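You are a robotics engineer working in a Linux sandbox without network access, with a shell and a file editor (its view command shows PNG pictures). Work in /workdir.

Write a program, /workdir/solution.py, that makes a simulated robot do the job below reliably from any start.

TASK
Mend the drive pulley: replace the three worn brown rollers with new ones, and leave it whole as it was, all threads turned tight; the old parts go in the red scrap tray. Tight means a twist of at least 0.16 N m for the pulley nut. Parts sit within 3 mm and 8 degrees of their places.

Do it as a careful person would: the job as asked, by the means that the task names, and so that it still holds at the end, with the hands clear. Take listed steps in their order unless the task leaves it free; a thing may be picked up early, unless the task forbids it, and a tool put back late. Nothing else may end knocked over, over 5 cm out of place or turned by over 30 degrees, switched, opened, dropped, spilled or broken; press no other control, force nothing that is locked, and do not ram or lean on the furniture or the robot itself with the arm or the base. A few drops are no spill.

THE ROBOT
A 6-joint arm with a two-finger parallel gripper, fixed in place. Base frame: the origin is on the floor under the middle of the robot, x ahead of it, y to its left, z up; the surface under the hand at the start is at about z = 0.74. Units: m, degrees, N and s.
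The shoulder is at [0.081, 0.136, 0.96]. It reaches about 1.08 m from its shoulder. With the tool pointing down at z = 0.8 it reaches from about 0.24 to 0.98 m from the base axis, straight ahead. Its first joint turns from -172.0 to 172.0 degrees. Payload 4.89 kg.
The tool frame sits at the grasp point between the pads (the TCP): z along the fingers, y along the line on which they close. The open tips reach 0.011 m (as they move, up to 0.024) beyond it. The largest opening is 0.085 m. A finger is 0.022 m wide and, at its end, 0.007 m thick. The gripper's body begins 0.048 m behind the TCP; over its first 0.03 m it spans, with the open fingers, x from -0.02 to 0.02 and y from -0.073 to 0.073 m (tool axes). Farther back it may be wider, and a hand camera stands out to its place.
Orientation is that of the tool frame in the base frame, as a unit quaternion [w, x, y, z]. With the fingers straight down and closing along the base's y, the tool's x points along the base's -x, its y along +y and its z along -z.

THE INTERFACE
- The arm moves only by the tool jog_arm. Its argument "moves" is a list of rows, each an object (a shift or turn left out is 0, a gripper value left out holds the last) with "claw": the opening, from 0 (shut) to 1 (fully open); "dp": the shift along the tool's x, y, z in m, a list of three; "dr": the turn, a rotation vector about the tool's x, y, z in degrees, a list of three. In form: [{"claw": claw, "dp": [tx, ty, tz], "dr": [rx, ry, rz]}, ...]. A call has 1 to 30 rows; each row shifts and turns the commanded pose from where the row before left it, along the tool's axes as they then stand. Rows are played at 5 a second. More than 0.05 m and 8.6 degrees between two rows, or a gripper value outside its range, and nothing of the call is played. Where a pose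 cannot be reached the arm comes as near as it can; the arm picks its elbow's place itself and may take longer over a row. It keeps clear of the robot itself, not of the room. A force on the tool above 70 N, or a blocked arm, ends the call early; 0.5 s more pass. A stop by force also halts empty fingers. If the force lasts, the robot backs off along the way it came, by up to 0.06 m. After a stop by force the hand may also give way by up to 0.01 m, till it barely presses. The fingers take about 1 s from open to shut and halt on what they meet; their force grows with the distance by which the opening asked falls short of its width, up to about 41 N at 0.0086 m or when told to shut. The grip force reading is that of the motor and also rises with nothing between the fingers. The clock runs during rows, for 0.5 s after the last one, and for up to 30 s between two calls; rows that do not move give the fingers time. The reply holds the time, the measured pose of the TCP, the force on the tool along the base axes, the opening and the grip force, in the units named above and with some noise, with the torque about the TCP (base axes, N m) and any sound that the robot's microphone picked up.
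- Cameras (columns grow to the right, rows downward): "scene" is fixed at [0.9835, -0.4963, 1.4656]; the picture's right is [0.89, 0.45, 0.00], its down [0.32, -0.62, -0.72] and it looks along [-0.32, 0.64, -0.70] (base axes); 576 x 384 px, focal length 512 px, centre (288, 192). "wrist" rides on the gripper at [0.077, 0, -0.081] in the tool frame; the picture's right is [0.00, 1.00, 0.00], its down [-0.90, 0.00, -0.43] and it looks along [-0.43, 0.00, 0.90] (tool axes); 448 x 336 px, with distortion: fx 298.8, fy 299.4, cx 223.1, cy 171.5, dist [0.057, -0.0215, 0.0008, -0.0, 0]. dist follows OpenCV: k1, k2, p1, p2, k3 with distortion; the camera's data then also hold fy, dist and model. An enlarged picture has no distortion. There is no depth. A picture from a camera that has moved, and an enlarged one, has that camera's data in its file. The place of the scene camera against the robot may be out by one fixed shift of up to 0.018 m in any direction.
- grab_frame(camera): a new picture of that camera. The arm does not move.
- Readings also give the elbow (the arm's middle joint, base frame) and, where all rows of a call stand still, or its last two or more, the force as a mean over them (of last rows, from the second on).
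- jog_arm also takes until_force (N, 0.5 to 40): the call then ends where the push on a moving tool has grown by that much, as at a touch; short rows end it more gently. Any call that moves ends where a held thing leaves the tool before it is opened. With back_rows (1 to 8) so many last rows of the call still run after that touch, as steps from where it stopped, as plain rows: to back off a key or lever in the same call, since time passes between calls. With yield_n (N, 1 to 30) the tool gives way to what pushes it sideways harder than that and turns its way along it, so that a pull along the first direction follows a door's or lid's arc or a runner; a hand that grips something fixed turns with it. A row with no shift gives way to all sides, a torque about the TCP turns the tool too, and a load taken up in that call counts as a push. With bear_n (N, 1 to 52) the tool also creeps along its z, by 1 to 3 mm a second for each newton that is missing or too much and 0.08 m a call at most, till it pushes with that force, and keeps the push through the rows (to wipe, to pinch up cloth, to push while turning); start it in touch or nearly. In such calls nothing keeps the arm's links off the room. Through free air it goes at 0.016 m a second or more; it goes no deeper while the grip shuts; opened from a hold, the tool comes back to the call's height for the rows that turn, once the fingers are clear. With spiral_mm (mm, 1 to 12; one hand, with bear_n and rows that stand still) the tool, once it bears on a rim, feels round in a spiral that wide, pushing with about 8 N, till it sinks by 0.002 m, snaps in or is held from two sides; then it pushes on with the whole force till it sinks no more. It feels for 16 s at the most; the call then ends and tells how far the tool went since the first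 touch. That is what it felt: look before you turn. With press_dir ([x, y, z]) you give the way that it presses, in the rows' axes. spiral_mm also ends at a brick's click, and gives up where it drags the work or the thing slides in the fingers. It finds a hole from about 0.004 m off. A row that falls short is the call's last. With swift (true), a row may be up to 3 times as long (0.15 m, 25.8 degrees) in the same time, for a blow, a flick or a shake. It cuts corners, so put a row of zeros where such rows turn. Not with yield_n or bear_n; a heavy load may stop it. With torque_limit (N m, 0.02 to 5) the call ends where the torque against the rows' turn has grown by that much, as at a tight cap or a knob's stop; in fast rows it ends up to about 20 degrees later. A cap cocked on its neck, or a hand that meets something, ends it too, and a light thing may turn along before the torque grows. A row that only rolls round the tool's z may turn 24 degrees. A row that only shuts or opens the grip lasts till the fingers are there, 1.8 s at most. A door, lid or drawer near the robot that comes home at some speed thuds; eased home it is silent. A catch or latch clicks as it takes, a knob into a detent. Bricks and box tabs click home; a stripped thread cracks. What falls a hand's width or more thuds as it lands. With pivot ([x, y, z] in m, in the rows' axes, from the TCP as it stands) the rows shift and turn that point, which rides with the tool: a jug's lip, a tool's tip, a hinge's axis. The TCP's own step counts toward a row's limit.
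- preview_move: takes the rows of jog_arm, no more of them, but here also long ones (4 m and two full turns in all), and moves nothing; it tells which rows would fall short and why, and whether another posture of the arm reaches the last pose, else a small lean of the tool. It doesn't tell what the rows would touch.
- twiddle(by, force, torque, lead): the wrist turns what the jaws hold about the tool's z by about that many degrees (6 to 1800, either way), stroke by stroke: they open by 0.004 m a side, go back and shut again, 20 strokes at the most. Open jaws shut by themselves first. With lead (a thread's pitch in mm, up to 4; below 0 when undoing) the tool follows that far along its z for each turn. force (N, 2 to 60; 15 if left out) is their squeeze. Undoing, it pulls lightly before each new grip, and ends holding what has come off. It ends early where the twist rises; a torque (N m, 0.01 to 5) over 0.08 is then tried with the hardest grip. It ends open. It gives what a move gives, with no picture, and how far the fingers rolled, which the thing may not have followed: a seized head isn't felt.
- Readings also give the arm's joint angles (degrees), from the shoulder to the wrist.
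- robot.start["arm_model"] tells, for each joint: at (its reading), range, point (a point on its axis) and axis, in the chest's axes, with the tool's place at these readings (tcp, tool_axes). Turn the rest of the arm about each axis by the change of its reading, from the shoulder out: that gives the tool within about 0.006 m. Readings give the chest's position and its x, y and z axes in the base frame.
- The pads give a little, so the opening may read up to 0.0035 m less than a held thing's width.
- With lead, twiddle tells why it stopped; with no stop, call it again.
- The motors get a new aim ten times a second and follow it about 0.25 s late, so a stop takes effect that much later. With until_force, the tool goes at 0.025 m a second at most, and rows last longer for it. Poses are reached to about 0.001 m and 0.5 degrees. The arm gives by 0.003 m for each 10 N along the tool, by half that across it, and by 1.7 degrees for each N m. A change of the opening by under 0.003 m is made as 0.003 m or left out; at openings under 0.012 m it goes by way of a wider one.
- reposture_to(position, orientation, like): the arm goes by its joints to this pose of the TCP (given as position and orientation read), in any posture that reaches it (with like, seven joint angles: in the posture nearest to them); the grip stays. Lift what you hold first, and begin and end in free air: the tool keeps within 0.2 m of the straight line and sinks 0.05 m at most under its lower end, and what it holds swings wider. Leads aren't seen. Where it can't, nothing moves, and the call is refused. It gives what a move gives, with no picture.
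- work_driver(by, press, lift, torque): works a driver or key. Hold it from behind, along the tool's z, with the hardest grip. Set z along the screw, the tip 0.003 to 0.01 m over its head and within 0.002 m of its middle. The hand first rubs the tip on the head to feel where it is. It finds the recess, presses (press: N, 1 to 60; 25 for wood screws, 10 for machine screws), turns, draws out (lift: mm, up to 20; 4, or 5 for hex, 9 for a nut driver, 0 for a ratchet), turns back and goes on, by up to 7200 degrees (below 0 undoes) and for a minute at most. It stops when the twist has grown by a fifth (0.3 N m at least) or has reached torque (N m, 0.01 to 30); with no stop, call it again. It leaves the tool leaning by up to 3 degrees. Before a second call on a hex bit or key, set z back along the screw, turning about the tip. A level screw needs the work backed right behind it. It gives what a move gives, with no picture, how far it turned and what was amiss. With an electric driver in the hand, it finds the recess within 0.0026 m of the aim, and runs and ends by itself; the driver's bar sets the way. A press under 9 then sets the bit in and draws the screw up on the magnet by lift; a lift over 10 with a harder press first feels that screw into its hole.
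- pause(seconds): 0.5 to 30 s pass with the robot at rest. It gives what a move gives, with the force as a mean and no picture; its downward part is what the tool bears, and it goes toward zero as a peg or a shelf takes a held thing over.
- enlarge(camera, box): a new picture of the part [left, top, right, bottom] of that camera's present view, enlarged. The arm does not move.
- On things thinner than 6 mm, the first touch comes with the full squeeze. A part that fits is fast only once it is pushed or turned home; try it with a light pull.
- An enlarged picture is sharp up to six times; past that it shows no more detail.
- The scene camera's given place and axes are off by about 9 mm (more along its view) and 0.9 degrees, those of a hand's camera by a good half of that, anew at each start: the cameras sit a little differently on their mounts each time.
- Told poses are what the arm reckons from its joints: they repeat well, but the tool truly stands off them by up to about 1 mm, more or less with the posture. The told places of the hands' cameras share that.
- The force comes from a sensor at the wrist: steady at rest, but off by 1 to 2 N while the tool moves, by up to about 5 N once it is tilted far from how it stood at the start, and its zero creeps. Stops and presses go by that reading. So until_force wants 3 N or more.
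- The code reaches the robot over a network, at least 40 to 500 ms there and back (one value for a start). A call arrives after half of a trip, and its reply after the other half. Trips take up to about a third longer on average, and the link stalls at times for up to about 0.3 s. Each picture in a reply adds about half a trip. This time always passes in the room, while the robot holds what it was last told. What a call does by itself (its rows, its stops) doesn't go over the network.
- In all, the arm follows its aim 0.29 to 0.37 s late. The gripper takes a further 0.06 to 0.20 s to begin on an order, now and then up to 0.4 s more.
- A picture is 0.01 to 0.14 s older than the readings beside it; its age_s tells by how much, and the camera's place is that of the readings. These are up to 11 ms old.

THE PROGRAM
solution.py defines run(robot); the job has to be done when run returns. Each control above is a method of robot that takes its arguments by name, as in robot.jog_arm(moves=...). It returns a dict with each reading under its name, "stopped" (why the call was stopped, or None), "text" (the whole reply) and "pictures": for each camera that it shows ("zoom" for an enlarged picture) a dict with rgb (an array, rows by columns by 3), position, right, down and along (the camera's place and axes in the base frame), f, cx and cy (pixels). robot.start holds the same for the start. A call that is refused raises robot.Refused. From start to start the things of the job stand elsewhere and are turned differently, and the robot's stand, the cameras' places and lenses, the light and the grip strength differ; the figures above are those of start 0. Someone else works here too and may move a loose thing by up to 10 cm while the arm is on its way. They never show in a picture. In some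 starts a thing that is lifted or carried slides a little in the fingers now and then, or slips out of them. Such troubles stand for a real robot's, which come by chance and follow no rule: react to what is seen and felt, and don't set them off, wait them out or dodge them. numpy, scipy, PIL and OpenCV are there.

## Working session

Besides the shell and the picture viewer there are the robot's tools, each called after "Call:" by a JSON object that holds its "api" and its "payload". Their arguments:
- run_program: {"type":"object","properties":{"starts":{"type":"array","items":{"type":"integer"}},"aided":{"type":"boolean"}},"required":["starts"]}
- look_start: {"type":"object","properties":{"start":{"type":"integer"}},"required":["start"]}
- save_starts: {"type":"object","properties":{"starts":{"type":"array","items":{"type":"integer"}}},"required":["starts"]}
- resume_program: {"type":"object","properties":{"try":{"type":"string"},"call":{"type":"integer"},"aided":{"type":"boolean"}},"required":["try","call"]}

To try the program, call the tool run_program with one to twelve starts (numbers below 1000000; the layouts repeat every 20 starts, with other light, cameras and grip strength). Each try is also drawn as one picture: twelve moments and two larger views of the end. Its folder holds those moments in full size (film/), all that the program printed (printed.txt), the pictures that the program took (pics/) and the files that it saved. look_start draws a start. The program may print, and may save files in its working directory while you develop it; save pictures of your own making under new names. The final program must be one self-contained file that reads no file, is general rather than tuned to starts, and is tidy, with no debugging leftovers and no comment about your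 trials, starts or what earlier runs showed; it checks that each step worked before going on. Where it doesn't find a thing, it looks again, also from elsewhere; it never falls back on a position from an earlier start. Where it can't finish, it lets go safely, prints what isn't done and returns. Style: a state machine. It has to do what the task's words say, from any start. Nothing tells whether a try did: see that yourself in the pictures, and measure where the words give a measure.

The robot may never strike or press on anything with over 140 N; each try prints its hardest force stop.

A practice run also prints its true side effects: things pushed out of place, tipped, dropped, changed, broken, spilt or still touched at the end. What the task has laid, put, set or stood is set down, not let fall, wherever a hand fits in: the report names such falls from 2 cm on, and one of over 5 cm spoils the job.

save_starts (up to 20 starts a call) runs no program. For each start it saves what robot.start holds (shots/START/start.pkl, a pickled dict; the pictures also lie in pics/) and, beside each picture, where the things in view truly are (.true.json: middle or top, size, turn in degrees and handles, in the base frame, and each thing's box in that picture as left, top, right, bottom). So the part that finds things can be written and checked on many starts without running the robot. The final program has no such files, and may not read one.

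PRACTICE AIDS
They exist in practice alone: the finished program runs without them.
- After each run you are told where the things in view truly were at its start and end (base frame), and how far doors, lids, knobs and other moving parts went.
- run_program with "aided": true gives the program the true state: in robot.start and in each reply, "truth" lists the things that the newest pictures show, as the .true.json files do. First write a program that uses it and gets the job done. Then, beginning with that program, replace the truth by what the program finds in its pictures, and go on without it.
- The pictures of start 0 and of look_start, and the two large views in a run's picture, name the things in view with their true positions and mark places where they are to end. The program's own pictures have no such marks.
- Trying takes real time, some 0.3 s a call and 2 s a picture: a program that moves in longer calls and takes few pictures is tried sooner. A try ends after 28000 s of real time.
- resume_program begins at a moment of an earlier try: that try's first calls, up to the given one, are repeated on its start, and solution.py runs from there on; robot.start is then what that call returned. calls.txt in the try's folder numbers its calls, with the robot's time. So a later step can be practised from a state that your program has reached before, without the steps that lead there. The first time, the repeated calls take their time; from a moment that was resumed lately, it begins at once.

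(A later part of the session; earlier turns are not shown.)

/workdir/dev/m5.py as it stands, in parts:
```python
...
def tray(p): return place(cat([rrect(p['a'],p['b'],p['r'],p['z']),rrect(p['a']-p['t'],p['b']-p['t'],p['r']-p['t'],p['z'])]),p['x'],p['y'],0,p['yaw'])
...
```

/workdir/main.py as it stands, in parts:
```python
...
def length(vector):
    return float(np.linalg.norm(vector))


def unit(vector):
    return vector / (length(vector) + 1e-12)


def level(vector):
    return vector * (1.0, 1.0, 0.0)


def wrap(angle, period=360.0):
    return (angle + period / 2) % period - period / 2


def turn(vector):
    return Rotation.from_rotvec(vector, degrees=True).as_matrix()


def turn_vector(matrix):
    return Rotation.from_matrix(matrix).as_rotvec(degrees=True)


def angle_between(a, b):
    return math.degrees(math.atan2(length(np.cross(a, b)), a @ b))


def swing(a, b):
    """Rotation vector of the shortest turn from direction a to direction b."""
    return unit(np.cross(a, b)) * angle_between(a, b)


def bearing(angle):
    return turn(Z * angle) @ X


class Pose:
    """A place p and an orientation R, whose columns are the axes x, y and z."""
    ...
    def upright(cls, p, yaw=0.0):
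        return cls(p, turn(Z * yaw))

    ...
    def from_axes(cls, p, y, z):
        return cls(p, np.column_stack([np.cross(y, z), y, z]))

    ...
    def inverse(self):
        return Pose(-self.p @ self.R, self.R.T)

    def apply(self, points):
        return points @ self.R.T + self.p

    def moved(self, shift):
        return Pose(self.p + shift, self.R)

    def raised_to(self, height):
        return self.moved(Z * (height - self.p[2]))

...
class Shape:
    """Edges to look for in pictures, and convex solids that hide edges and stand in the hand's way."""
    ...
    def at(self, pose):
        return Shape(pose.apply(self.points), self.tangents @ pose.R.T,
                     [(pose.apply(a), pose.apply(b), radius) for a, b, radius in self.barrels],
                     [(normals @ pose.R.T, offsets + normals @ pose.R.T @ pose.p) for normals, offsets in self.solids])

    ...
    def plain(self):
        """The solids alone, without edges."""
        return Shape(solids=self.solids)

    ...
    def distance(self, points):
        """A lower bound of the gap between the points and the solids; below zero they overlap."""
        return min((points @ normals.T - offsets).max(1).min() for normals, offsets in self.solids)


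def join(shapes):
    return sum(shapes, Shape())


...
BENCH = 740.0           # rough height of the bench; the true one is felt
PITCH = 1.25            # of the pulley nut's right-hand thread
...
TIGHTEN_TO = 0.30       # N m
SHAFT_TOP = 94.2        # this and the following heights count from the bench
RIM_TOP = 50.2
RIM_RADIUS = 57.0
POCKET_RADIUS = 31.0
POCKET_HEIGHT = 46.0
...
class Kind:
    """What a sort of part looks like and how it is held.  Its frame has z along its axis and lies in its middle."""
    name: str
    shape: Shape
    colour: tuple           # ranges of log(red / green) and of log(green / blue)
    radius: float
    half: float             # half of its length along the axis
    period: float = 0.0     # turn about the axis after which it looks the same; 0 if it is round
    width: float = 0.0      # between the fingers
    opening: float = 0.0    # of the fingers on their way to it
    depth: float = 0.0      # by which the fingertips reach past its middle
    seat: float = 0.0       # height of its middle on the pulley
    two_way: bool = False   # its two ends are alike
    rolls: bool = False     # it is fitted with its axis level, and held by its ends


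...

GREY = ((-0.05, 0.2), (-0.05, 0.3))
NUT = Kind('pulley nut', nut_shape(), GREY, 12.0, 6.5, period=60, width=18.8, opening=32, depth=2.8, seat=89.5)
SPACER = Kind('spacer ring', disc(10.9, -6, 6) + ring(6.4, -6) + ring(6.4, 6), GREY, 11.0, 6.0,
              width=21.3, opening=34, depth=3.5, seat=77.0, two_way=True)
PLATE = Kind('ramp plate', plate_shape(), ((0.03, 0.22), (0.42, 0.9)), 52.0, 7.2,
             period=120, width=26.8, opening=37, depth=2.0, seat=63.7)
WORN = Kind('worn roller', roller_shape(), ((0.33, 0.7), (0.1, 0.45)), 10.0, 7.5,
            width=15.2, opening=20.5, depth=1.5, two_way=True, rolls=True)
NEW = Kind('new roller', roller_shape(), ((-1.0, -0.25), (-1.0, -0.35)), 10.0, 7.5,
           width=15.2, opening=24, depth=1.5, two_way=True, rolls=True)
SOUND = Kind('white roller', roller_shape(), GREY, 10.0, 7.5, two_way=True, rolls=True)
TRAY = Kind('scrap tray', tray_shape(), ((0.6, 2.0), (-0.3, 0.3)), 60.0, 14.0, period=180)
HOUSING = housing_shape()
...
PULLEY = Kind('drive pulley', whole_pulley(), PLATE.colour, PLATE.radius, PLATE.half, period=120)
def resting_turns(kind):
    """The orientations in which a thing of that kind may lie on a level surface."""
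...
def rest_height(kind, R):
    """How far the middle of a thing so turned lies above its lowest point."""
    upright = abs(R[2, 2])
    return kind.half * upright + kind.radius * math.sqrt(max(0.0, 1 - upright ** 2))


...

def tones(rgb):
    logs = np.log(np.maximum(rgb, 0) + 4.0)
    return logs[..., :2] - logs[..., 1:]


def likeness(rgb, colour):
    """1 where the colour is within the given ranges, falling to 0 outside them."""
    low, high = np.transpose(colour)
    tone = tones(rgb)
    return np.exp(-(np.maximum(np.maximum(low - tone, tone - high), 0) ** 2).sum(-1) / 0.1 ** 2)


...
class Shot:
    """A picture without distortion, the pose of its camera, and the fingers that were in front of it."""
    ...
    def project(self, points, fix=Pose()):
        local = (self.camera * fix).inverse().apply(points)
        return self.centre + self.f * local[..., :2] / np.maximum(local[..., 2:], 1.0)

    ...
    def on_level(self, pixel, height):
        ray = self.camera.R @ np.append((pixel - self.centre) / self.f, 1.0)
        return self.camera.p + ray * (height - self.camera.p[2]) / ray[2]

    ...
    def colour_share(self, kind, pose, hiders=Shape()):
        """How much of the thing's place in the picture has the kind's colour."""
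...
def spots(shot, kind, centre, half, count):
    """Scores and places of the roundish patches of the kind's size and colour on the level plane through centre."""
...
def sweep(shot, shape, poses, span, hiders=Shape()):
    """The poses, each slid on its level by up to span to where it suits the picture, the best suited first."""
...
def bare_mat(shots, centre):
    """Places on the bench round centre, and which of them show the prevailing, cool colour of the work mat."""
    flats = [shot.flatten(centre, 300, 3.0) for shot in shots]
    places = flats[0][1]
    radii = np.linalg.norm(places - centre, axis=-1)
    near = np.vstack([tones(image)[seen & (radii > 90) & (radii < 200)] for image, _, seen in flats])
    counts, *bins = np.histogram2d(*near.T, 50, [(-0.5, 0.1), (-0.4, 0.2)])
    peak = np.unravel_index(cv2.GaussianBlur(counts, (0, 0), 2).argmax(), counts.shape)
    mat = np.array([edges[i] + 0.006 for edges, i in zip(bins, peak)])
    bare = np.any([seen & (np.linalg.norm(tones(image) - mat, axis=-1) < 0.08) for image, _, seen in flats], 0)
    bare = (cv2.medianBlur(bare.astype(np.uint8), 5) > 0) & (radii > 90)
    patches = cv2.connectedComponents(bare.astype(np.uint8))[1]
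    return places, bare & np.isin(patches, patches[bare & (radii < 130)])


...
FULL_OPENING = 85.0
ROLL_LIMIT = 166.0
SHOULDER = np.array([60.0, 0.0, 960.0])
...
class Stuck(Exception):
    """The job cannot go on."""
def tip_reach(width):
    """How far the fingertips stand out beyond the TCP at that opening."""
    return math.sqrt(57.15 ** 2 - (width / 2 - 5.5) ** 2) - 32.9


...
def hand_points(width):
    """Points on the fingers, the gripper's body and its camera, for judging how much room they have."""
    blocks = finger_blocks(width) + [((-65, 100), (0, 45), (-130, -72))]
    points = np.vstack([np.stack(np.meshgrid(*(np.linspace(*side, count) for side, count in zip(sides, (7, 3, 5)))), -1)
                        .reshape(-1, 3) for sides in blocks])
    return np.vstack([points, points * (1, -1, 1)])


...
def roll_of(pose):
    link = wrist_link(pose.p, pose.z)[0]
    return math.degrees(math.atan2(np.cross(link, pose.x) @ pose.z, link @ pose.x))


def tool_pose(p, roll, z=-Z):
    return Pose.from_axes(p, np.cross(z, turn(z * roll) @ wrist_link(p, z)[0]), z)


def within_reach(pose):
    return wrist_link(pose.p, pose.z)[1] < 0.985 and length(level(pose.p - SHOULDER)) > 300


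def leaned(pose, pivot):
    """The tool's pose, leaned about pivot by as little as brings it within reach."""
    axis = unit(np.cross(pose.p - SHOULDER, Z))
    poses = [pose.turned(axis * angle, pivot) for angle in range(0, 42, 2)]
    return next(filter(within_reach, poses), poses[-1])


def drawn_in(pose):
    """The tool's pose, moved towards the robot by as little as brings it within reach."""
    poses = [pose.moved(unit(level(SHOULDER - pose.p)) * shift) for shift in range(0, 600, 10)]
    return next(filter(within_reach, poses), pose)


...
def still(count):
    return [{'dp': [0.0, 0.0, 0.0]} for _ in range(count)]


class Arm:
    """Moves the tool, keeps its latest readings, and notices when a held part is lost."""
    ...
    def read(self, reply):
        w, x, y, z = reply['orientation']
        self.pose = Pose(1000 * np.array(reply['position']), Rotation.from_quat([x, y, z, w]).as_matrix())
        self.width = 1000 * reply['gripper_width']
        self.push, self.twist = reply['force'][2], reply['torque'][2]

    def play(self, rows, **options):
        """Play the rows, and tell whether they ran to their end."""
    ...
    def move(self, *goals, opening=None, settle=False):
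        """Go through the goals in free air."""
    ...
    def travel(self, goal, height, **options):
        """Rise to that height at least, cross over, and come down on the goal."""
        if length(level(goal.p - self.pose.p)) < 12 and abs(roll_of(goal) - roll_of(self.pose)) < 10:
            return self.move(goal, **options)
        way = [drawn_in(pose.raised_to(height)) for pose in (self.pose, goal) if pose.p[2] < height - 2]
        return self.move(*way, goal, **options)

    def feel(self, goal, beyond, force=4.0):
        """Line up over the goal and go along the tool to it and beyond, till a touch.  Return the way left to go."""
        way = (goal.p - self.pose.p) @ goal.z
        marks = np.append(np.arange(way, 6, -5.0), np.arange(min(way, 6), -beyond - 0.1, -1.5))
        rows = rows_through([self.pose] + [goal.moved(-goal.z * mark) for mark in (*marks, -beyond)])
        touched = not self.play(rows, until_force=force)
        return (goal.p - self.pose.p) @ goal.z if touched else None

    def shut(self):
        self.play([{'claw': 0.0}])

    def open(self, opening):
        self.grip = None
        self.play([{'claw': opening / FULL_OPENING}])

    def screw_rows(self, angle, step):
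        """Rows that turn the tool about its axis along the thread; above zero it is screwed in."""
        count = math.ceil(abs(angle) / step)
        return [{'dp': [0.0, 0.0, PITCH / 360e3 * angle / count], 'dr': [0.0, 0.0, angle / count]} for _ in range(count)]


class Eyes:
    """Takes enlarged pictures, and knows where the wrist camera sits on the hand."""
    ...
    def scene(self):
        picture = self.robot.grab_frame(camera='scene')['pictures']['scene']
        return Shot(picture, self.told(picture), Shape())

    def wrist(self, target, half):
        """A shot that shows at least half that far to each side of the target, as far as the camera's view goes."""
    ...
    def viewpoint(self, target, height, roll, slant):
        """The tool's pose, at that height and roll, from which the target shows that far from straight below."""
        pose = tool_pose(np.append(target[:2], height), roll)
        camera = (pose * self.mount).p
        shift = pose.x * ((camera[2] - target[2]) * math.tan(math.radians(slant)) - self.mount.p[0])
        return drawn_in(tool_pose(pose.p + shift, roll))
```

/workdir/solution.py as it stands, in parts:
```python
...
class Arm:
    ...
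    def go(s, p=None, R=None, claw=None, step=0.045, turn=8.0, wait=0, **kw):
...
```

View /tmp/a.png

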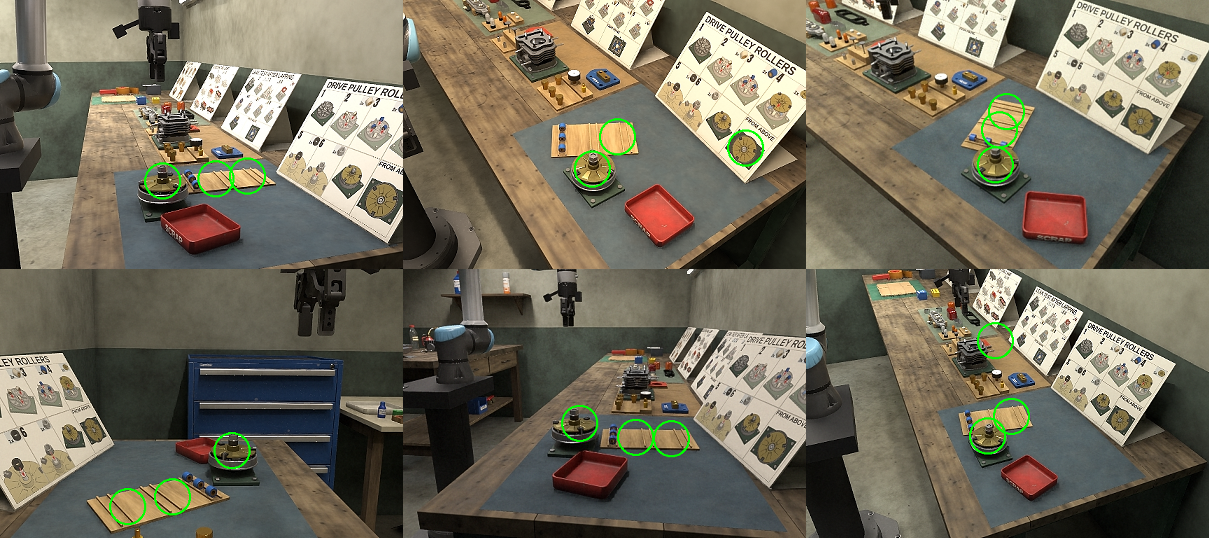

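```bash
cd /workdir; python3 - <<'E'
import re
p='src/c_vision.py'; s=open(p).read()
s=s.replace('''def tones(rgb):
    logs = np.log(np.maximum(rgb, 0) + 4.0)
    return logs[..., :2] - logs[..., 1:]
''','''def tones(rgb):
    """Warmth and greenness, which do not depend on the brightness."""
    return np.log(np.maximum(rgb, 0) + 4.0) @ np.array([[1.0, -1.0], [0.0, 2.0], [-1.0, -1.0]])
''')
s=s.replace("[(-0.5, 0.1), (-0.4, 0.2)])","[(-0.7, 0.2), (-0.35, 0.55)])").replace("edges[i] + 0.006","edges[i] + 0.009").replace("axis=-1) < 0.08)","axis=-1) < 0.12)").replace("/ 0.1 ** 2)","/ 0.12 ** 2)")
open(p,'w').write(s)
p='src/b_parts.py'; s=open(p).read()
s=s.replace("# ranges of log(red / green) and of log(green / blue)","# ranges of its warmth and greenness")
s=s.replace("GREY = ((-0.05, 0.2), (-0.05, 0.3))","GREY = ((-0.05, 0.45), (-0.12, 0.15))")
s=s.replace("((0.03, 0.22), (0.42, 0.9))","((0.45, 1.2), (0.36, 0.9))").replace("((0.33, 0.7), (0.1, 0.45))","((0.4, 1.1), (-0.4, -0.07))")
s=s.replace("((-1.0, -0.25), (-1.0, -0.35))","((-2.0, -0.65), (-0.35, 0.3))").replace("((0.6, 2.0), (-0.3, 0.3))","((0.6, 2.0), (-2.0, -0.55))")
open(p,'w').write(s)
E
cat > src/e_job.py <<'E'

# ----------------------------------------------------------------------------------------------------------- the job

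HIGH, LOW, TRAVEL = 320.0, 160.0, 136.0     # heights of the TCP over the bench: overview, close view, carrying
ON_A_LEVEL = (6, 6, 1e-3, 1e-3, 1e-3, 10)   # how far a pose may be off: shifts and turns along x, y and z
LYING = (6, 6, 3, 3, 3, 10)
ANYWHERE = (6, 6, 15, 12, 12, 12)
SEEN = 0.45                                 # the least coverage at which a thing counts as seen
TRIES = 8


@dataclass(eq=False)
class Part:
    kind: Kind
    pose: Pose = None       # where it was last seen or set down
    seated: bool = False    # it sits in its place on the pulley
    spot: np.ndarray = None  # the place on the mat that is kept for it


@dataclass(eq=False)
class Step:
    part: Part
    goal: str               # 'mat', 'tray' or 'pulley'
    seat: Pose = None       # the part's place on the pulley
    tries: int = 0

    def __str__(self):
        return f'{self.part.kind.name} to the {self.goal}'


class Job:
    """The state machine: each state is a method that does one thing, checks it, and returns the next state."""

    def __init__(self, robot):
        self.robot = robot
        self.arm = Arm(robot)
        self.eyes = Eyes(robot, self.arm)
        self.bench = BENCH
        self.pulley = None
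        self.nut, self.spacer, self.plate, self.tray = (Part(kind) for kind in (NUT, SPACER, PLATE, TRAY))
        self.parts = [self.nut, self.spacer, self.plate, self.tray]
        self.steps = [Step(part, 'mat') for part in (self.nut, self.spacer, self.plate)]
        self.opened = False         # the plate has been off and the steps for the rollers are known
        self.threaded = True        # the nut is on its thread
        self.scrapped = []
        self.overviews, self.places, self.bare = [], None, None
        self.first_shot = None      # the shot in which the present part was found
        self.hold = None            # the tool's pose for taking the part
        self.held = None            # the part's pose in the tool's frame
        self.target = None          # the part's pose once it is set down

    def run(self):
        state = self.find_pulley
        while state:
            try:
                state = state()
            except Slipped:
                state = self.after_slip
            except Bumped:
                state = self.after_bump
            except (Stuck, self.robot.Refused) as reason:
                state = self.give_up(reason)

    @property
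    def step(self):
        return self.steps[0]

    @property
    def part(self):
        return self.steps[0].part

    # ------------------------------------------------------------------------------------------ what is where

    def look(self, target, height, half, roll=None, slant=8.0, opening=None):
        """Go to that height over the target and take a shot of it."""
        roll = np.clip(roll_of(self.arm.pose), -100, 100) if roll is None else roll
        view = self.eyes.viewpoint(target, self.bench + height, roll, slant)
        self.arm.travel(view, self.bench + max(height, TRAVEL), opening=opening, settle=True)
        return self.eyes.wrist(target, half)

    def surroundings(self, part):
        """The solids of all known things but this one."""
        others = [other.kind.shape.at(other.pose) for other in self.parts if other is not part and other.pose]
        return join([HOUSING.at(self.pulley), *others]).plain()

    def seat_of(self, kind):
        return self.pulley.moved(Z * kind.seat)

    def pocket(self, number):
        """The pose of a roller in that pocket."""
        out = bearing(self.pulley.yaw + 60 * number)
        return Pose.from_axes(self.pulley.p + POCKET_RADIUS * out + POCKET_HEIGHT * Z, Z, np.cross(Z, out))

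    def over_pulley(self, place, margin=0.0):
        return length(level(place - self.pulley.p)) < RIM_RADIUS + margin

    def taken(self, place, part):
        """Whether another part is known to be at that place."""
        return any(length(other.pose.p - place) < 13 for other in self.parts
                   if other is not part and other.pose and other.kind.radius < 20)

    def free_spot(self, part):
        """A place on the bare mat with room for the part and the hand, near the pulley and within reach."""
        bare = self.bare.copy()
        for other in self.parts:
            for place in (other.spot, other.pose.p if other.pose else None) if other is not part else ():
                if place is not None:
                    bare &= np.linalg.norm(level(self.places - place), axis=-1) > 1.4 * other.kind.radius
        room = 3.0 * cv2.distanceTransform(np.pad(bare, 1).astype(np.uint8), cv2.DIST_L2, 5)[1:-1, 1:-1]
        need = part.kind.radius + 8
        cost = np.linalg.norm(self.places - self.pulley.p, axis=-1) + 4 * np.maximum(max(need, 35) + 15 - room, 0)
        for place in self.places[room > need][np.argsort(cost[room > need])]:
            if within_reach(tool_pose(place + Z * TRAVEL + unit(level(place)) * 25, 0)):
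                return np.append(place[:2], self.bench)
        raise Stuck(f'no room on the mat for the {part.kind.name}')

    def hints(self, part, shots, centre, half):
        """Places where the shots show something like the part, the likeliest first."""
        found = []
        for shot in shots:
            found += spots(shot, part.kind, np.append(centre[:2], self.bench + part.kind.half + 4), half, 8)
            if part.kind.radius < 20 and self.over_pulley(centre, half):
                found += spots(shot, part.kind, self.pulley.p + Z * (RIM_TOP + 4), RIM_RADIUS, 8)
        places = []
        for _, place in sorted(found, key=lambda spot: -spot[0]):
            if not self.taken(place, part) and all(length(place - other) > 1.5 * part.kind.radius for other in places):
                places.append(place)
        return places

    def sightings(self, part):
        """Places to look at for the part, each with the height to look from: where it was, then wherever it seems."""
        centre = part.pose.p if part.pose else self.pulley.p
        if part.pose:
            yield centre, TRAVEL
        else:
            yield from ((place, HIGH) for place in self.hints(part, self.overviews, centre, 360)[:2])
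        for roll, half in ((0, 140), (0, 360), (120, 360), (-120, 360)):
            shot = self.look(centre, HIGH, half, roll, 20, FULL_OPENING)
            yield from ((place, HIGH) for place in self.hints(part, [shot], centre, half)[:3])
        yield from ((place, HIGH) for place in self.hints(part, [self.eyes.scene()], self.pulley.p, 500)[:3])

    def recognise(self, part, shot, place):
        """The part's pose in a close shot of that place, or None."""
        kind, hiders = part.kind, self.surroundings(part)
        if part.pose and length(part.pose.p - place) < 1:
            coverage, pose = match(shot, kind.shape, [part.pose], 5, ON_A_LEVEL, hiders)
            if coverage > SEEN + 0.15 and shot.colour_share(kind, pose, hiders) > 0.2:
                return pose
        best, best_coverage = None, SEEN
        for spot in self.hints(part, [shot], place, kind.radius + 30)[:2]:
            floor = spot[2] - kind.half - 4
            poses = [Pose(shot.on_level(shot.project(spot), floor + rest_height(kind, R)), R) for R in resting_turns(kind)]
            coverage, pose = match(shot, kind.shape, poses, 4 + kind.radius / 4, LYING, hiders)
            if coverage > best_coverage and not self.taken(pose.p, part):
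                best, best_coverage = pose, coverage
        return best

    def find(self, part):
        """Look for the part until it is seen, note its pose, and return the shot."""
        for place, height in self.sightings(part):
            shot = self.look(place, height + (60 if part is self.tray and height < HIGH else 0), part.kind.radius + 35)
            pose = self.recognise(part, shot, place)
            if pose:
                self.note(part, pose)
                return shot
        raise Stuck(f'the {part.kind.name} is nowhere to be seen')

    def note(self, part, pose):
        """Take the pose as the part's, turned as nearly like its last one as its symmetry allows."""
        period = part.kind.period
        if part.pose and period:
            options = [Pose(pose.p, pose.R @ turn(Z * spin)) for spin in np.arange(0, 360, period)]
            pose = min(options, key=lambda option: angle_between(option.x, part.pose.x))
        if part is self.tray:
            for roller in self.scrapped:
                roller.pose = pose * part.pose.inverse() * roller.pose
        part.pose = pose

    # ------------------------------------------------------------------------------------------ getting to know the place

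    def find_pulley(self):
        height = BENCH + PLATE.seat
        guesses = [place for _, place in spots(self.eyes.scene(), PULLEY, np.append(SHOULDER[:2], height), 950, 3)]
        patrol = [np.append(SHOULDER[:2], height) + 650 * bearing(angle) for angle in (0, -30, 30, -60, 60, -90, 90)]
        for guess in guesses + patrol:
            shot = self.look(guess, HIGH, 300, 0, 20, FULL_OPENING)
            for _, place in spots(shot, PULLEY, guess, 300, 2):
                close = self.look(place, HIGH, 80, 0, 20)
                rough = sweep(close, PULLEY.shape, [Pose(place)], 25)[0]
                poses = [Pose(rough.p, R) for R in resting_turns(PULLEY)]
                coverage, pose = match(close, PULLEY.shape, poses, 5, LYING)
                if coverage > SEEN:
                    self.pulley = Pose.upright(np.append(pose.p[:2], BENCH), pose.yaw)
                    return self.survey
        raise Stuck('the drive pulley is nowhere to be seen')

    def survey(self):
        """See the pulley from three sides, feel its height, and so learn where it and the wrist camera truly are."""
        plate, close = self.seat_of(PLATE), []
        for roll, heights in ((120, (HIGH, LOW)), (-120, (LOW, HIGH)), (0, (HIGH, LOW))):
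            for height in heights:
                shot = self.look(plate.p, height, 300 if height == HIGH else 68, roll, 15 if height == HIGH else 24)
                (self.overviews if height == HIGH else close).append(shot)
        shots = close + self.overviews
        starts = [match(shot, PULLEY.shape, [plate], 20, LYING)[1] for shot in shots]
        spread = (20, 20, 0, 0, 0, 5, 6, 6, 6, 1, 1, 1)
        plate = fit(shots, PULLEY.shape, plate, spread, starts=starts)[0]
        top = NUT.seat + NUT.half
        touch = tool_pose(plate.p + Z * (top - PLATE.seat + tip_reach(0)), 0)
        self.arm.move(touch.moved(Z * 20), opening=0)
        left = self.arm.feel(touch, 10, force=3.0)
        self.arm.move(touch.moved(Z * 25))
        if left is None:
            raise Stuck('the pulley nut is not where the pictures show it')
        self.bench += left
        plate, self.eyes.fix = fit(shots, PULLEY.shape, plate.moved(Z * left), spread, starts=starts)
        for shot in shots:
            shot.camera *= self.eyes.fix
        if min(shot.coverage(PULLEY.shape, plate) for shot in close) < SEEN - 0.1:
            raise Stuck('the views of the pulley do not agree')
        self.pulley = plate.moved(-Z * PLATE.seat)
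        for part in (self.nut, self.spacer, self.plate):
            part.pose, part.seated = self.seat_of(part.kind), True
        poses = [Pose(self.nut.pose.p, R) for R in resting_turns(NUT) if R[2, 2] > 0.9]
        self.nut.pose = match(close[-1], NUT.shape, poses, 1, ON_A_LEVEL)[1]
        self.places, self.bare = bare_mat(self.overviews, self.pulley.p)
        for part in (self.plate, self.spacer, self.nut):
            part.spot = self.free_spot(part)
        return self.next_step

    def inspect(self):
        """Look into the open pulley, find the worn rollers, and plan the rest of the job."""
        for roll in (None, 60, -60):
            shot = self.look(self.pulley.p + Z * POCKET_HEIGHT, LOW, 68, roll, 10, FULL_OPENING)
            hiders = HOUSING.at(self.pulley).plain()
            shares = [shot.colour_share(WORN, self.pocket(number), hiders) for number in range(6)]
            order = np.argsort(shares)[::-1]
            if shares[order[2]] > 2 * shares[order[3]] + 0.1:
                break
        else:
            raise Stuck('the worn rollers cannot be told from the others')
        worn = sorted(order[:3])
        rollers = [Part(WORN if number in worn else SOUND, self.pocket(number), True) for number in range(6)]
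        fresh = [Part(NEW) for _ in worn]
        self.parts += rollers + fresh
        self.steps = [Step(rollers[number], 'tray') for number in worn]
        self.steps += [Step(roller, 'pulley', self.pocket(number)) for roller, number in zip(fresh, worn)]
        self.steps += [Step(part, 'pulley', self.seat_of(part.kind)) for part in (self.plate, self.spacer, self.nut)]
        self.opened = True
        return self.next_step

    # ------------------------------------------------------------------------------------------ taking a part

    def next_step(self):
        if not self.steps:
            return self.finish if self.opened else self.inspect
        if self.step.goal == 'tray' and not self.tray.pose:
            self.find(self.tray)
        return self.locate

    def locate(self):
        self.step.tries += 1
        if self.step.tries > TRIES:
            raise Stuck(f'too many tries at: {self.step}')
        self.first_shot = None if self.part.seated else self.find(self.part)
        return self.approach

    def holds(self, part):
        """The tool's poses in which it can take the part just as it has to be fitted."""
        kind, pose = part.kind, part.pose
        if kind.rolls:
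            axes = [(y, unit(-Z + y * y[2])) for y in (pose.z, -pose.z)]
        else:
            z = pose.z if kind.two_way and pose.z[2] < 0 else -pose.z
            z = -Z if angle_between(z, -Z) < 6 else z
            axes = [(unit(np.cross(z, pose.R @ bearing(spin))), z) for spin in np.arange(90, 450, kind.period or 30)]
        holds = [Pose.from_axes(pose.p - z * (tip_reach(kind.width) - kind.depth), y, z) for y, z in axes]
        return [leaned(hold, pose.p) for hold in holds if angle_between(hold.z, -Z) < 30]

    def best_hold(self, part, roll=0.0):
        """Of the holds within the wrist's range, one with room for the fingers and a roll near the given one."""
        around, points = self.surroundings(part), hand_points(part.kind.opening)
        holds = [hold for hold in self.holds(part) if abs(roll_of(hold)) < ROLL_LIMIT]
        if not holds:
            raise Stuck(f'the {part.kind.name} cannot be taken as it lies')
        return min(holds, key=lambda hold: abs(roll_of(hold) - roll) - 60 * min(around.distance(hold.apply(points)), 3))

    def wanted_roll(self):
        """The roll at which to take the present part: the nut is taken so as to leave the wrist a long stroke."""
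        if self.part is not self.nut or not self.threaded:
            return 0.0
        return ROLL_LIMIT if self.step.goal == 'mat' else -ROLL_LIMIT

    def approach(self):
        """Hover over the part and take a second look, which gives its height and shows that it is still there."""
        part, kind = self.part, self.part.kind
        hold = self.best_hold(part, self.wanted_roll())
        hover = hold.moved(-hold.z * 30)
        if self.over_pulley(hold.p):
            hover = hover.raised_to(max(hover.p[2], self.bench + SHAFT_TOP + 20))
        self.arm.travel(hover, self.bench + TRAVEL, opening=kind.opening, settle=True)
        shot, hiders = self.eyes.wrist(part.pose.p, kind.radius + 14), self.surroundings(part)
        if part.seated:
            spread = (3, 3, 2 if part is self.nut and self.step.tries > 1 else 0, 0, 0, 6)
            coverage, pose = match(shot, kind.shape, [part.pose], 3, spread, hiders)
        else:
            own = match(shot, kind.shape, [part.pose], 10, LYING, hiders)[1]
            shots = [self.first_shot, shot]
            pose = fit(shots, kind.shape, part.pose, ANYWHERE, hiders, starts=[part.pose, own])[0]
            coverage = min(view.coverage(kind.shape, pose, hiders) for view in shots)
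        if coverage < SEEN - 0.1:
            part.seated = part is self.nut and self.threaded
            return self.locate
        self.note(part, pose)
        self.hold = self.best_hold(part, roll_of(hover))
        return self.grasp

    def grasp(self):
        part, kind, hold = self.part, self.part.kind, self.hold
        hover = hold.moved(-hold.z * ((hold.p - self.arm.pose.p) @ hold.z))
        if length(hover.p - self.arm.pose.p) > 6 or length(turn_vector(hover.R.T @ self.arm.pose.R)) > 5:
            self.arm.move(hover)
        left = self.arm.feel(hold, 0)
        if left is None or left < 2.5:
            self.arm.shut()
            if abs(self.arm.width - kind.width) < 1.5:
                self.arm.grip = self.arm.width
                self.held = self.arm.pose.inverse() * part.pose
                self.held = self.held.moved(-Y * self.held.p[1])
                if part is self.nut and self.threaded:
                    return self.unscrew if self.step.goal == 'mat' else self.screw_on
                return self.carry
            self.arm.open(max(kind.opening, self.arm.width + 5))
        self.arm.move(hover)
        return self.locate

    # ------------------------------------------------------------------------------------------ setting it down

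    def tool_for(self, target):
        """The tool's pose that brings the held part to the target, with as little roll as the part's symmetry allows."""
        kind, options = self.part.kind, []
        for spin in np.arange(0, 360, 180 if kind.rolls else kind.period or 30):
            if kind.rolls:
                tool = Pose.from_axes(target.p, turn(Z * spin) @ target.z, -Z)
            else:
                tool = Pose(target.p, target.R @ turn(Z * spin) @ self.held.R.T if kind.period
                            else Pose.from_axes(target.p, bearing(spin), -Z).R)
            axis = tool.R @ self.held.z
            tool = tool.turned(swing(axis, target.z * np.sign(axis @ target.z)))
            options.append(tool.moved(-tool.R @ self.held.p))
        return options

    def goal_pose(self):
        """Where the held part is to go."""
        part, step = self.part, self.step
        if step.goal == 'pulley':
            return step.seat
        if step.goal == 'mat':
            return Pose.upright(part.spot + Z * part.kind.half, part.pose.yaw)
        self.find(self.tray)
        places = [self.tray.pose.apply(np.array([x, y, 0.0])) for x in (-32, 0, 32) for y in (-18, 18)]
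        free = [place for place in places if all(length(level(place - old.pose.p)) > 30 for old in self.scrapped)]
        place = min(free or places, key=lambda place: length(level(place - SHOULDER)))
        place[2] = self.bench + 4 + part.kind.radius
        return Pose.from_axes(place, Z, tool_pose(place, 0).y)

    def carry(self):
        """Lift the part clear and bring it over its goal."""
        part = self.part
        part.seated = False
        self.arm.move(self.arm.pose.moved(-self.arm.pose.z * 30).raised_to(self.bench + TRAVEL + 2))
        self.target = self.goal_pose()
        options = [tool for tool in self.tool_for(self.target) if abs(roll_of(tool)) < ROLL_LIMIT]
        if part is self.plate:
            self.hold = options[0]
        elif part is self.nut and self.step.goal == 'pulley':
            self.hold = min(options, key=roll_of)
        else:
            self.hold = min(options, key=lambda tool: abs(roll_of(tool)))
        self.hold = leaned(self.hold, self.target.p)
        above = self.bench + SHAFT_TOP + 8 + part.kind.half - self.target.p[2]
        on_shaft = self.step.goal == 'pulley' and not part.kind.rolls
        self.arm.travel(self.hold.moved(Z * (above if on_shaft else 28)), self.bench + TRAVEL, settle=True)
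        return self.place

    def see_in_hand(self):
        """Check how the part sits in the fingers, where it may have slid."""
        kind, tool = self.part.kind, self.arm.pose
        shot, expected = self.eyes.wrist((tool * self.held).p, kind.radius + 12), tool * self.held
        hiders = self.surroundings(self.part)
        coverage, pose = match(shot, kind.shape, [expected], 1, (0.7, 0.4, 0.3, 0.3, 0.5, 2), hiders, tool.R)
        if coverage < SEEN + 0.1 or length(pose.p - expected.p) > 1.5:
            slid = [expected.moved(tool.z * slide) for slide in (0, 2, 4, 6)]
            other = match(shot, kind.shape, slid, 6, (4, 0.5, 3, 1, 10, 5), hiders, tool.R)
            if other[0] > max(coverage, SEEN - 0.1):
                coverage, pose = other
        if coverage > SEEN - 0.1:
            self.held = tool.inverse() * pose

    def place(self):
        part, step = self.part, self.step
        self.see_in_hand()
        hold = min(self.tool_for(self.target), key=lambda tool: length(turn_vector(tool.R.T @ self.hold.R)))
        hold = leaned(hold, self.target.p)
        hover = hold.moved(-hold.z * ((hold.p - self.arm.pose.p) @ hold.z))
        if length(hover.p - self.arm.pose.p) > 3 or length(turn_vector(hover.R.T @ self.arm.pose.R)) > 3:
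            self.arm.move(hover)
        if part is self.nut and step.goal == 'pulley':
            self.hold = hold
            return self.start_nut
        dithers = [(0, 0)] + ([(1, 0), (-1, 0), (0, 1), (0, -1), (2, 0), (-2, 0)] if step.goal == 'pulley' else [])
        for x, y in dithers:
            aim = hold.moved(0.9 * (x * hold.x + y * hold.y))
            left = self.arm.feel(aim, 5, force=7.0 if part is self.plate and step.goal == 'pulley' else 4.5)
            if left is not None and left < (2.2 if step.goal == 'pulley' else 5):
                return self.release
            self.arm.move(self.arm.pose.moved(-hold.z * 5))
        step.tries += 1
        if step.tries > TRIES:
            raise Stuck(f'too many tries at: {step}')
        if step.goal == 'mat':
            self.bare &= np.linalg.norm(self.places - part.spot, axis=-1) > part.kind.radius + 10
            part.spot = self.free_spot(part)
        return self.carry

    def release(self):
        """Let go, draw back, and see that the part lies where it should."""
        part, step, kind = self.part, self.step, self.part.kind
        part.pose = self.arm.pose * self.held
        self.arm.open(self.arm.width + (5.5 if kind.rolls else 9))
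        back = self.arm.pose.moved(-self.arm.pose.z * 32)
        if self.over_pulley(back.p):
            back = back.raised_to(max(back.p[2], self.bench + SHAFT_TOP + 25))
        self.arm.move(back, settle=True)
        shot = self.eyes.wrist(part.pose.p, kind.radius + 14)
        expected = part.pose.raised_to(self.target.p[2])
        coverage, pose = match(shot, kind.shape, [expected], 6, (4, 4, 0, 2, 2, 6), self.surroundings(part))
        if coverage > SEEN - 0.1:
            self.note(part, pose)
        if step.goal == 'pulley':
            askew = min(angle_between(pose.z, step.seat.z), angle_between(pose.z, -step.seat.z))
            part.seated = coverage > SEEN - 0.1 and length(pose.p - step.seat.p) < 2.5 and askew < 7
            if not part.seated:
                return self.locate
        if step.goal == 'tray':
            self.scrapped.append(part)
        self.steps.pop(0)
        return self.next_step

    # ------------------------------------------------------------------------------------------ the nut

    def stroke(self, angle, step, **options):
        """Turn the held nut along its thread and follow its pose; tell whether the whole turn was made."""
        before = roll_of(self.arm.pose)
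        whole = self.arm.play(self.arm.screw_rows(angle, step), **options)
        turned = roll_of(self.arm.pose) - before
        self.nut.pose = self.nut.pose.turned(-Z * turned).moved(-Z * PITCH * turned / 360)
        return whole

    def on_thread(self):
        """Pull lightly at the held nut and tell whether the thread holds it."""
        for pull in (1.8, 1.8):
            self.arm.play([{'dp': [0.0, 0.0, -pull / 1000]}] + still(1))
            if self.arm.push < self.idle_push - 3.0:
                return True
        return False

    def regrip(self):
        """Open, turn the hand back, and take the nut anew; tell whether it is held by its flats."""
        self.arm.open(NUT.opening)
        self.arm.move(self.best_hold(self.nut, self.wanted_roll()))
        self.idle_push = self.arm.push
        self.arm.shut()
        if abs(self.arm.width - NUT.width) < 1.5:
            self.arm.grip = self.arm.width
            self.held = self.arm.pose.inverse() * self.nut.pose
            return True
        self.arm.open(NUT.opening)
        self.arm.move(self.arm.pose.moved(Z * 25))
        return False

    def unscrew(self):
        self.stroke(-ROLL_LIMIT - roll_of(self.arm.pose), 23)
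        self.threaded = self.on_thread()
        if not self.threaded:
            return self.carry
        if self.nut.pose.p[2] > self.bench + SHAFT_TOP + 2 * NUT.half:
            raise Stuck('the pulley nut does not come off')
        return self.unscrew if self.regrip() else self.locate

    def start_nut(self):
        """Rest the nut on the end of the thread and turn it till the thread holds it."""
        hold = self.hold.raised_to(self.hold.p[2] + 7.6)
        for x, y in ((0, 0), (1, 0), (-1, 0), (0, 1), (0, -1)):
            self.idle_push = self.arm.push
            left = self.arm.feel(hold.moved(0.9 * (x * hold.x + y * hold.y)), 3)
            if left is not None and left < 2.0:
                self.nut.pose = Pose(self.step.seat.p + Z * (7.6 + left), (self.arm.pose * self.held).R)
                self.arm.play([{'dp': [0.0, 0.0, 0.001]}])
                self.stroke(ROLL_LIMIT - roll_of(self.arm.pose), 15, torque_limit=0.15)
                self.threaded = self.nut.seated = self.on_thread()
                if self.threaded:
                    return self.screw_on if self.regrip() else self.locate
            self.arm.move(hold.moved(Z * 8))
        self.step.tries += 1
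        if self.step.tries > TRIES:
            raise Stuck('the pulley nut does not take the thread')
        return self.carry

    def screw_on(self):
        gap = self.nut.pose.p[2] - self.step.seat.p[2]
        if gap < -3:
            raise Stuck('the pulley nut turns without getting tight')
        if not self.stroke(ROLL_LIMIT - roll_of(self.arm.pose), 23 if gap > 2.2 else 8, torque_limit=0.1):
            return self.tighten
        return self.screw_on if self.regrip() else self.locate

    def tighten(self):
        if roll_of(self.arm.pose) > 100 and not self.regrip():
            return self.locate
        for _ in range(25):
            self.arm.play(self.arm.screw_rows(2, 2) + still(2))
            if self.arm.twist > TIGHTEN_TO:
                break
        else:
            return self.screw_on
        self.arm.open(NUT.opening)
        self.steps.pop(0)
        return self.next_step

    # ------------------------------------------------------------------------------------------ troubles and endings

    def after_slip(self):
        part = self.part
        part.seated = False
        part.pose = Pose(np.append(self.arm.pose.p[:2], self.bench + part.kind.half), part.pose.R)
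        return self.locate

    def after_bump(self):
        raise Stuck('the hand met something on its way')

    def finish(self):
        self.arm.move(drawn_in(self.arm.pose.raised_to(self.bench + LOW + 60)))
        print('Done: the worn rollers are in the tray, the new ones are in, and the nut is tight.')

    def give_up(self, reason):
        print(f'Not finished: {reason}. Still to do:', '; '.join(map(str, self.steps)))


def run(robot):
    Job(robot).run()
E
python3 - <<'E'
p='/workdir/src/e_job.py'; s=open(p).read()
s=s.replace("        self.target = None          # the part's pose once it is set down\n","        self.target = None          # the part's pose once it is set down\n        self.idle_push = 0.0        # the force reading with nothing touched\n")
s=s.replace("""        if left is None or left < 2.5:
            self.arm.shut()""","""        if left is None or left < 2.5:
            self.idle_push = self.arm.push
            self.arm.shut()""")
open(p,'w').write(s)
E
cat > dev/wrap.py <<'E'


# ===== development wrapper =====
import pickle as _pickle, time as _time, traceback as _tb
_G = dict(t=0.0, truth=[], n=0, shots=[], calls=0)
_NAMES = {'worn roller': 'worn brown roller', 'new roller': 'new blue roller', 'scrap tray': 'red scrap tray', 'drive pulley': 'ramp plate'}
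def _f(v, d=1): return '[' + ' '.join(f'{x:.{d}f}' for x in v) + ']'
class _Robot:
    def __init__(s, robot):
        s._r = robot; s.Refused = robot.Refused; s.start = robot.start
    def __getattr__(s, name):
        def call(**kw):
            r = getattr(s._r, name)(**kw); _G['calls'] += 1
            if 'time' in r: _G['t'] = r['time']
            if r.get('pictures'): _G['truth'] = r.get('truth') or []
            if name == 'jog_arm' and (VERBOSE or r['stopped'] and 'as much as was asked' not in r['stopped']):
                print(f"      c{_G['calls']} t{r['time']} jog{len(kw['moves'])} p{_f(np.array(r['position'])*1e3)} j7 {r['joint angles'][6]} F{_f(r['force'])} Tz {r['torque'][2]} w {r['gripper_width']*1e3:.1f} {(r['stopped'] or '')[:110]}")
            if name == 'jog_arm':
                for l in r['text'].split('\n'):
                    if 'sound' in l.lower() or 'microphone' in l.lower() or 'hear' in l.lower(): print('      SOUND', _G['t'], l[:150])
            return r
        return call
def _true(kind, p):
    T = [t for t in _G['truth'] if t['name'] == _NAMES.get(kind.name, kind.name) and 'centre' in t]
    if not T: return 'no truth'
    t = min(T, key=lambda t: length(np.array(t['centre']) * 1e3 - p))
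    return f"err{_f(p - np.array(t['centre']) * 1e3)} yaw {t['yaw']:.0f} tilt {t['tilt']}"
_shot_init = Shot.__init__
def _init(s, picture, camera, hand):
    _shot_init(s, picture, camera, hand); s.n = _G['calls']
    _pickle.dump(dict(png=cv2.imencode('.png', picture['rgb'])[1], f=picture['f'], cx=picture['cx'], cy=picture['cy'], p=camera.p, R=camera.R, hand=hand.solids, truth=_G['truth'],
                      tool=(_G['job'].arm.pose.p, _G['job'].arm.pose.R), width=_G['job'].arm.width, state=_G.get('state'), step=str(_G['job'].steps[0]) if _G['job'].steps else '',
                      parts=[(q.kind.name, q.pose and (q.pose.p, q.pose.R)) for q in _G['job'].parts], pulley=_G['job'].pulley and (_G['job'].pulley.p, _G['job'].pulley.R),
                      held=_G['job'].held and (_G['job'].held.p, _G['job'].held.R)), open(f'shot{s.n:03d}.pkl', 'wb'))
Shot.__init__ = _init
_match = match
def match(shot, shape, poses, *a, **k):
    c, pose = _match(shot, shape, poses, *a, **k)
    kinds = [q for q in (NUT, SPACER, PLATE, WORN, NEW, TRAY, PULLEY) if q.shape is shape]
    if kinds: print(f"    s{shot.n} {kinds[0].name} cov {c:.2f} at{_f(pose.p)} d{_f(pose.p - poses[0].p)} yaw {pose.yaw:.1f} axis{_f(pose.z, 2)} {_true(kinds[0], pose.p) if shot.n == _G['calls'] else ''}")
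    return c, pose
_fit = fit
def fit(shots, shape, pose, spread, hiders=Shape(), *a, **k):
    r = _fit(shots, shape, pose, spread, hiders, *a, **k)
    if len(shots) > 1:
        kind = [q for q in (NUT, SPACER, PLATE, WORN, NEW, TRAY, PULLEY) if q.shape is shape]
        print(f"    joint at{_f(r[0].p)} yaw {r[0].yaw:.1f} axis{_f(r[0].z, 2)}", _true(kind[0], r[0].p) if kind else '', f"fix{_f(r[1].p, 2)}{_f(turn_vector(r[1].R), 2)}" if len(spread) > 6 else 'cov' + _f([s.coverage(shape, r[0], hiders) for s in shots], 2))
    return r
_feel = Arm.feel
def _feel2(s, goal, *a, **k):
    left = _feel(s, goal, *a, **k); print(f"    feel left {left if left is None else round(left, 1)} off{_f(s.pose.p - goal.p)} F {s.push}"); return left
Arm.feel = _feel2
def _trace(name):
    old = getattr(Job, name)
    def new(s, *a):
        _G['state'] = name
        print(f"{_G['t']:.0f}s c{_G['calls']} {name.upper()} {s.steps[0] if s.steps else ''} w {s.arm.width:.1f} z {s.arm.pose.p[2]:.1f} roll {roll_of(s.arm.pose):.0f} F {s.arm.push} T {s.arm.twist}")
        if name == STOP_AT: return None
        return old(s, *a)
    setattr(Job, name, new)
for _n in 'find_pulley survey inspect locate approach grasp carry place release unscrew start_nut screw_on tighten after_slip after_bump finish give_up right_part check'.split():
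    if hasattr(Job, _n): _trace(_n)
def run(robot):
    job = Job(_Robot(robot)); _G['job'] = job
    try: job.run()
    except Exception: _tb.print_exc(file=__import__('sys').stdout)
    print('END t', _G['t'], 'bench', round(job.bench, 2), 'spots', [q.spot for q in job.parts[:3]])
    if job.bare is not None: cv2.imwrite('bare.png', job.bare.astype(np.uint8) * 255)
E
cat > dev/mk.sh <<'E'
#!/bin/bash
# mk.sh [STOP_AT] [VERBOSE]   builds solution.py with the development wrapper; mk.sh final builds it without
cd /workdir; cat src/[a-z]_*.py > main.py
if [ "$1" = final ]; then cp main.py solution.py; else { cat main.py; echo; echo "STOP_AT='$1'; VERBOSE=${2:-0}"; cat dev/wrap.py; } > solution.py; fi
python3 -m py_compile solution.py && wc -l main.py
E
chmod +x dev/mk.sh; dev/mk.sh locate
```

```text
1264 main.py
```

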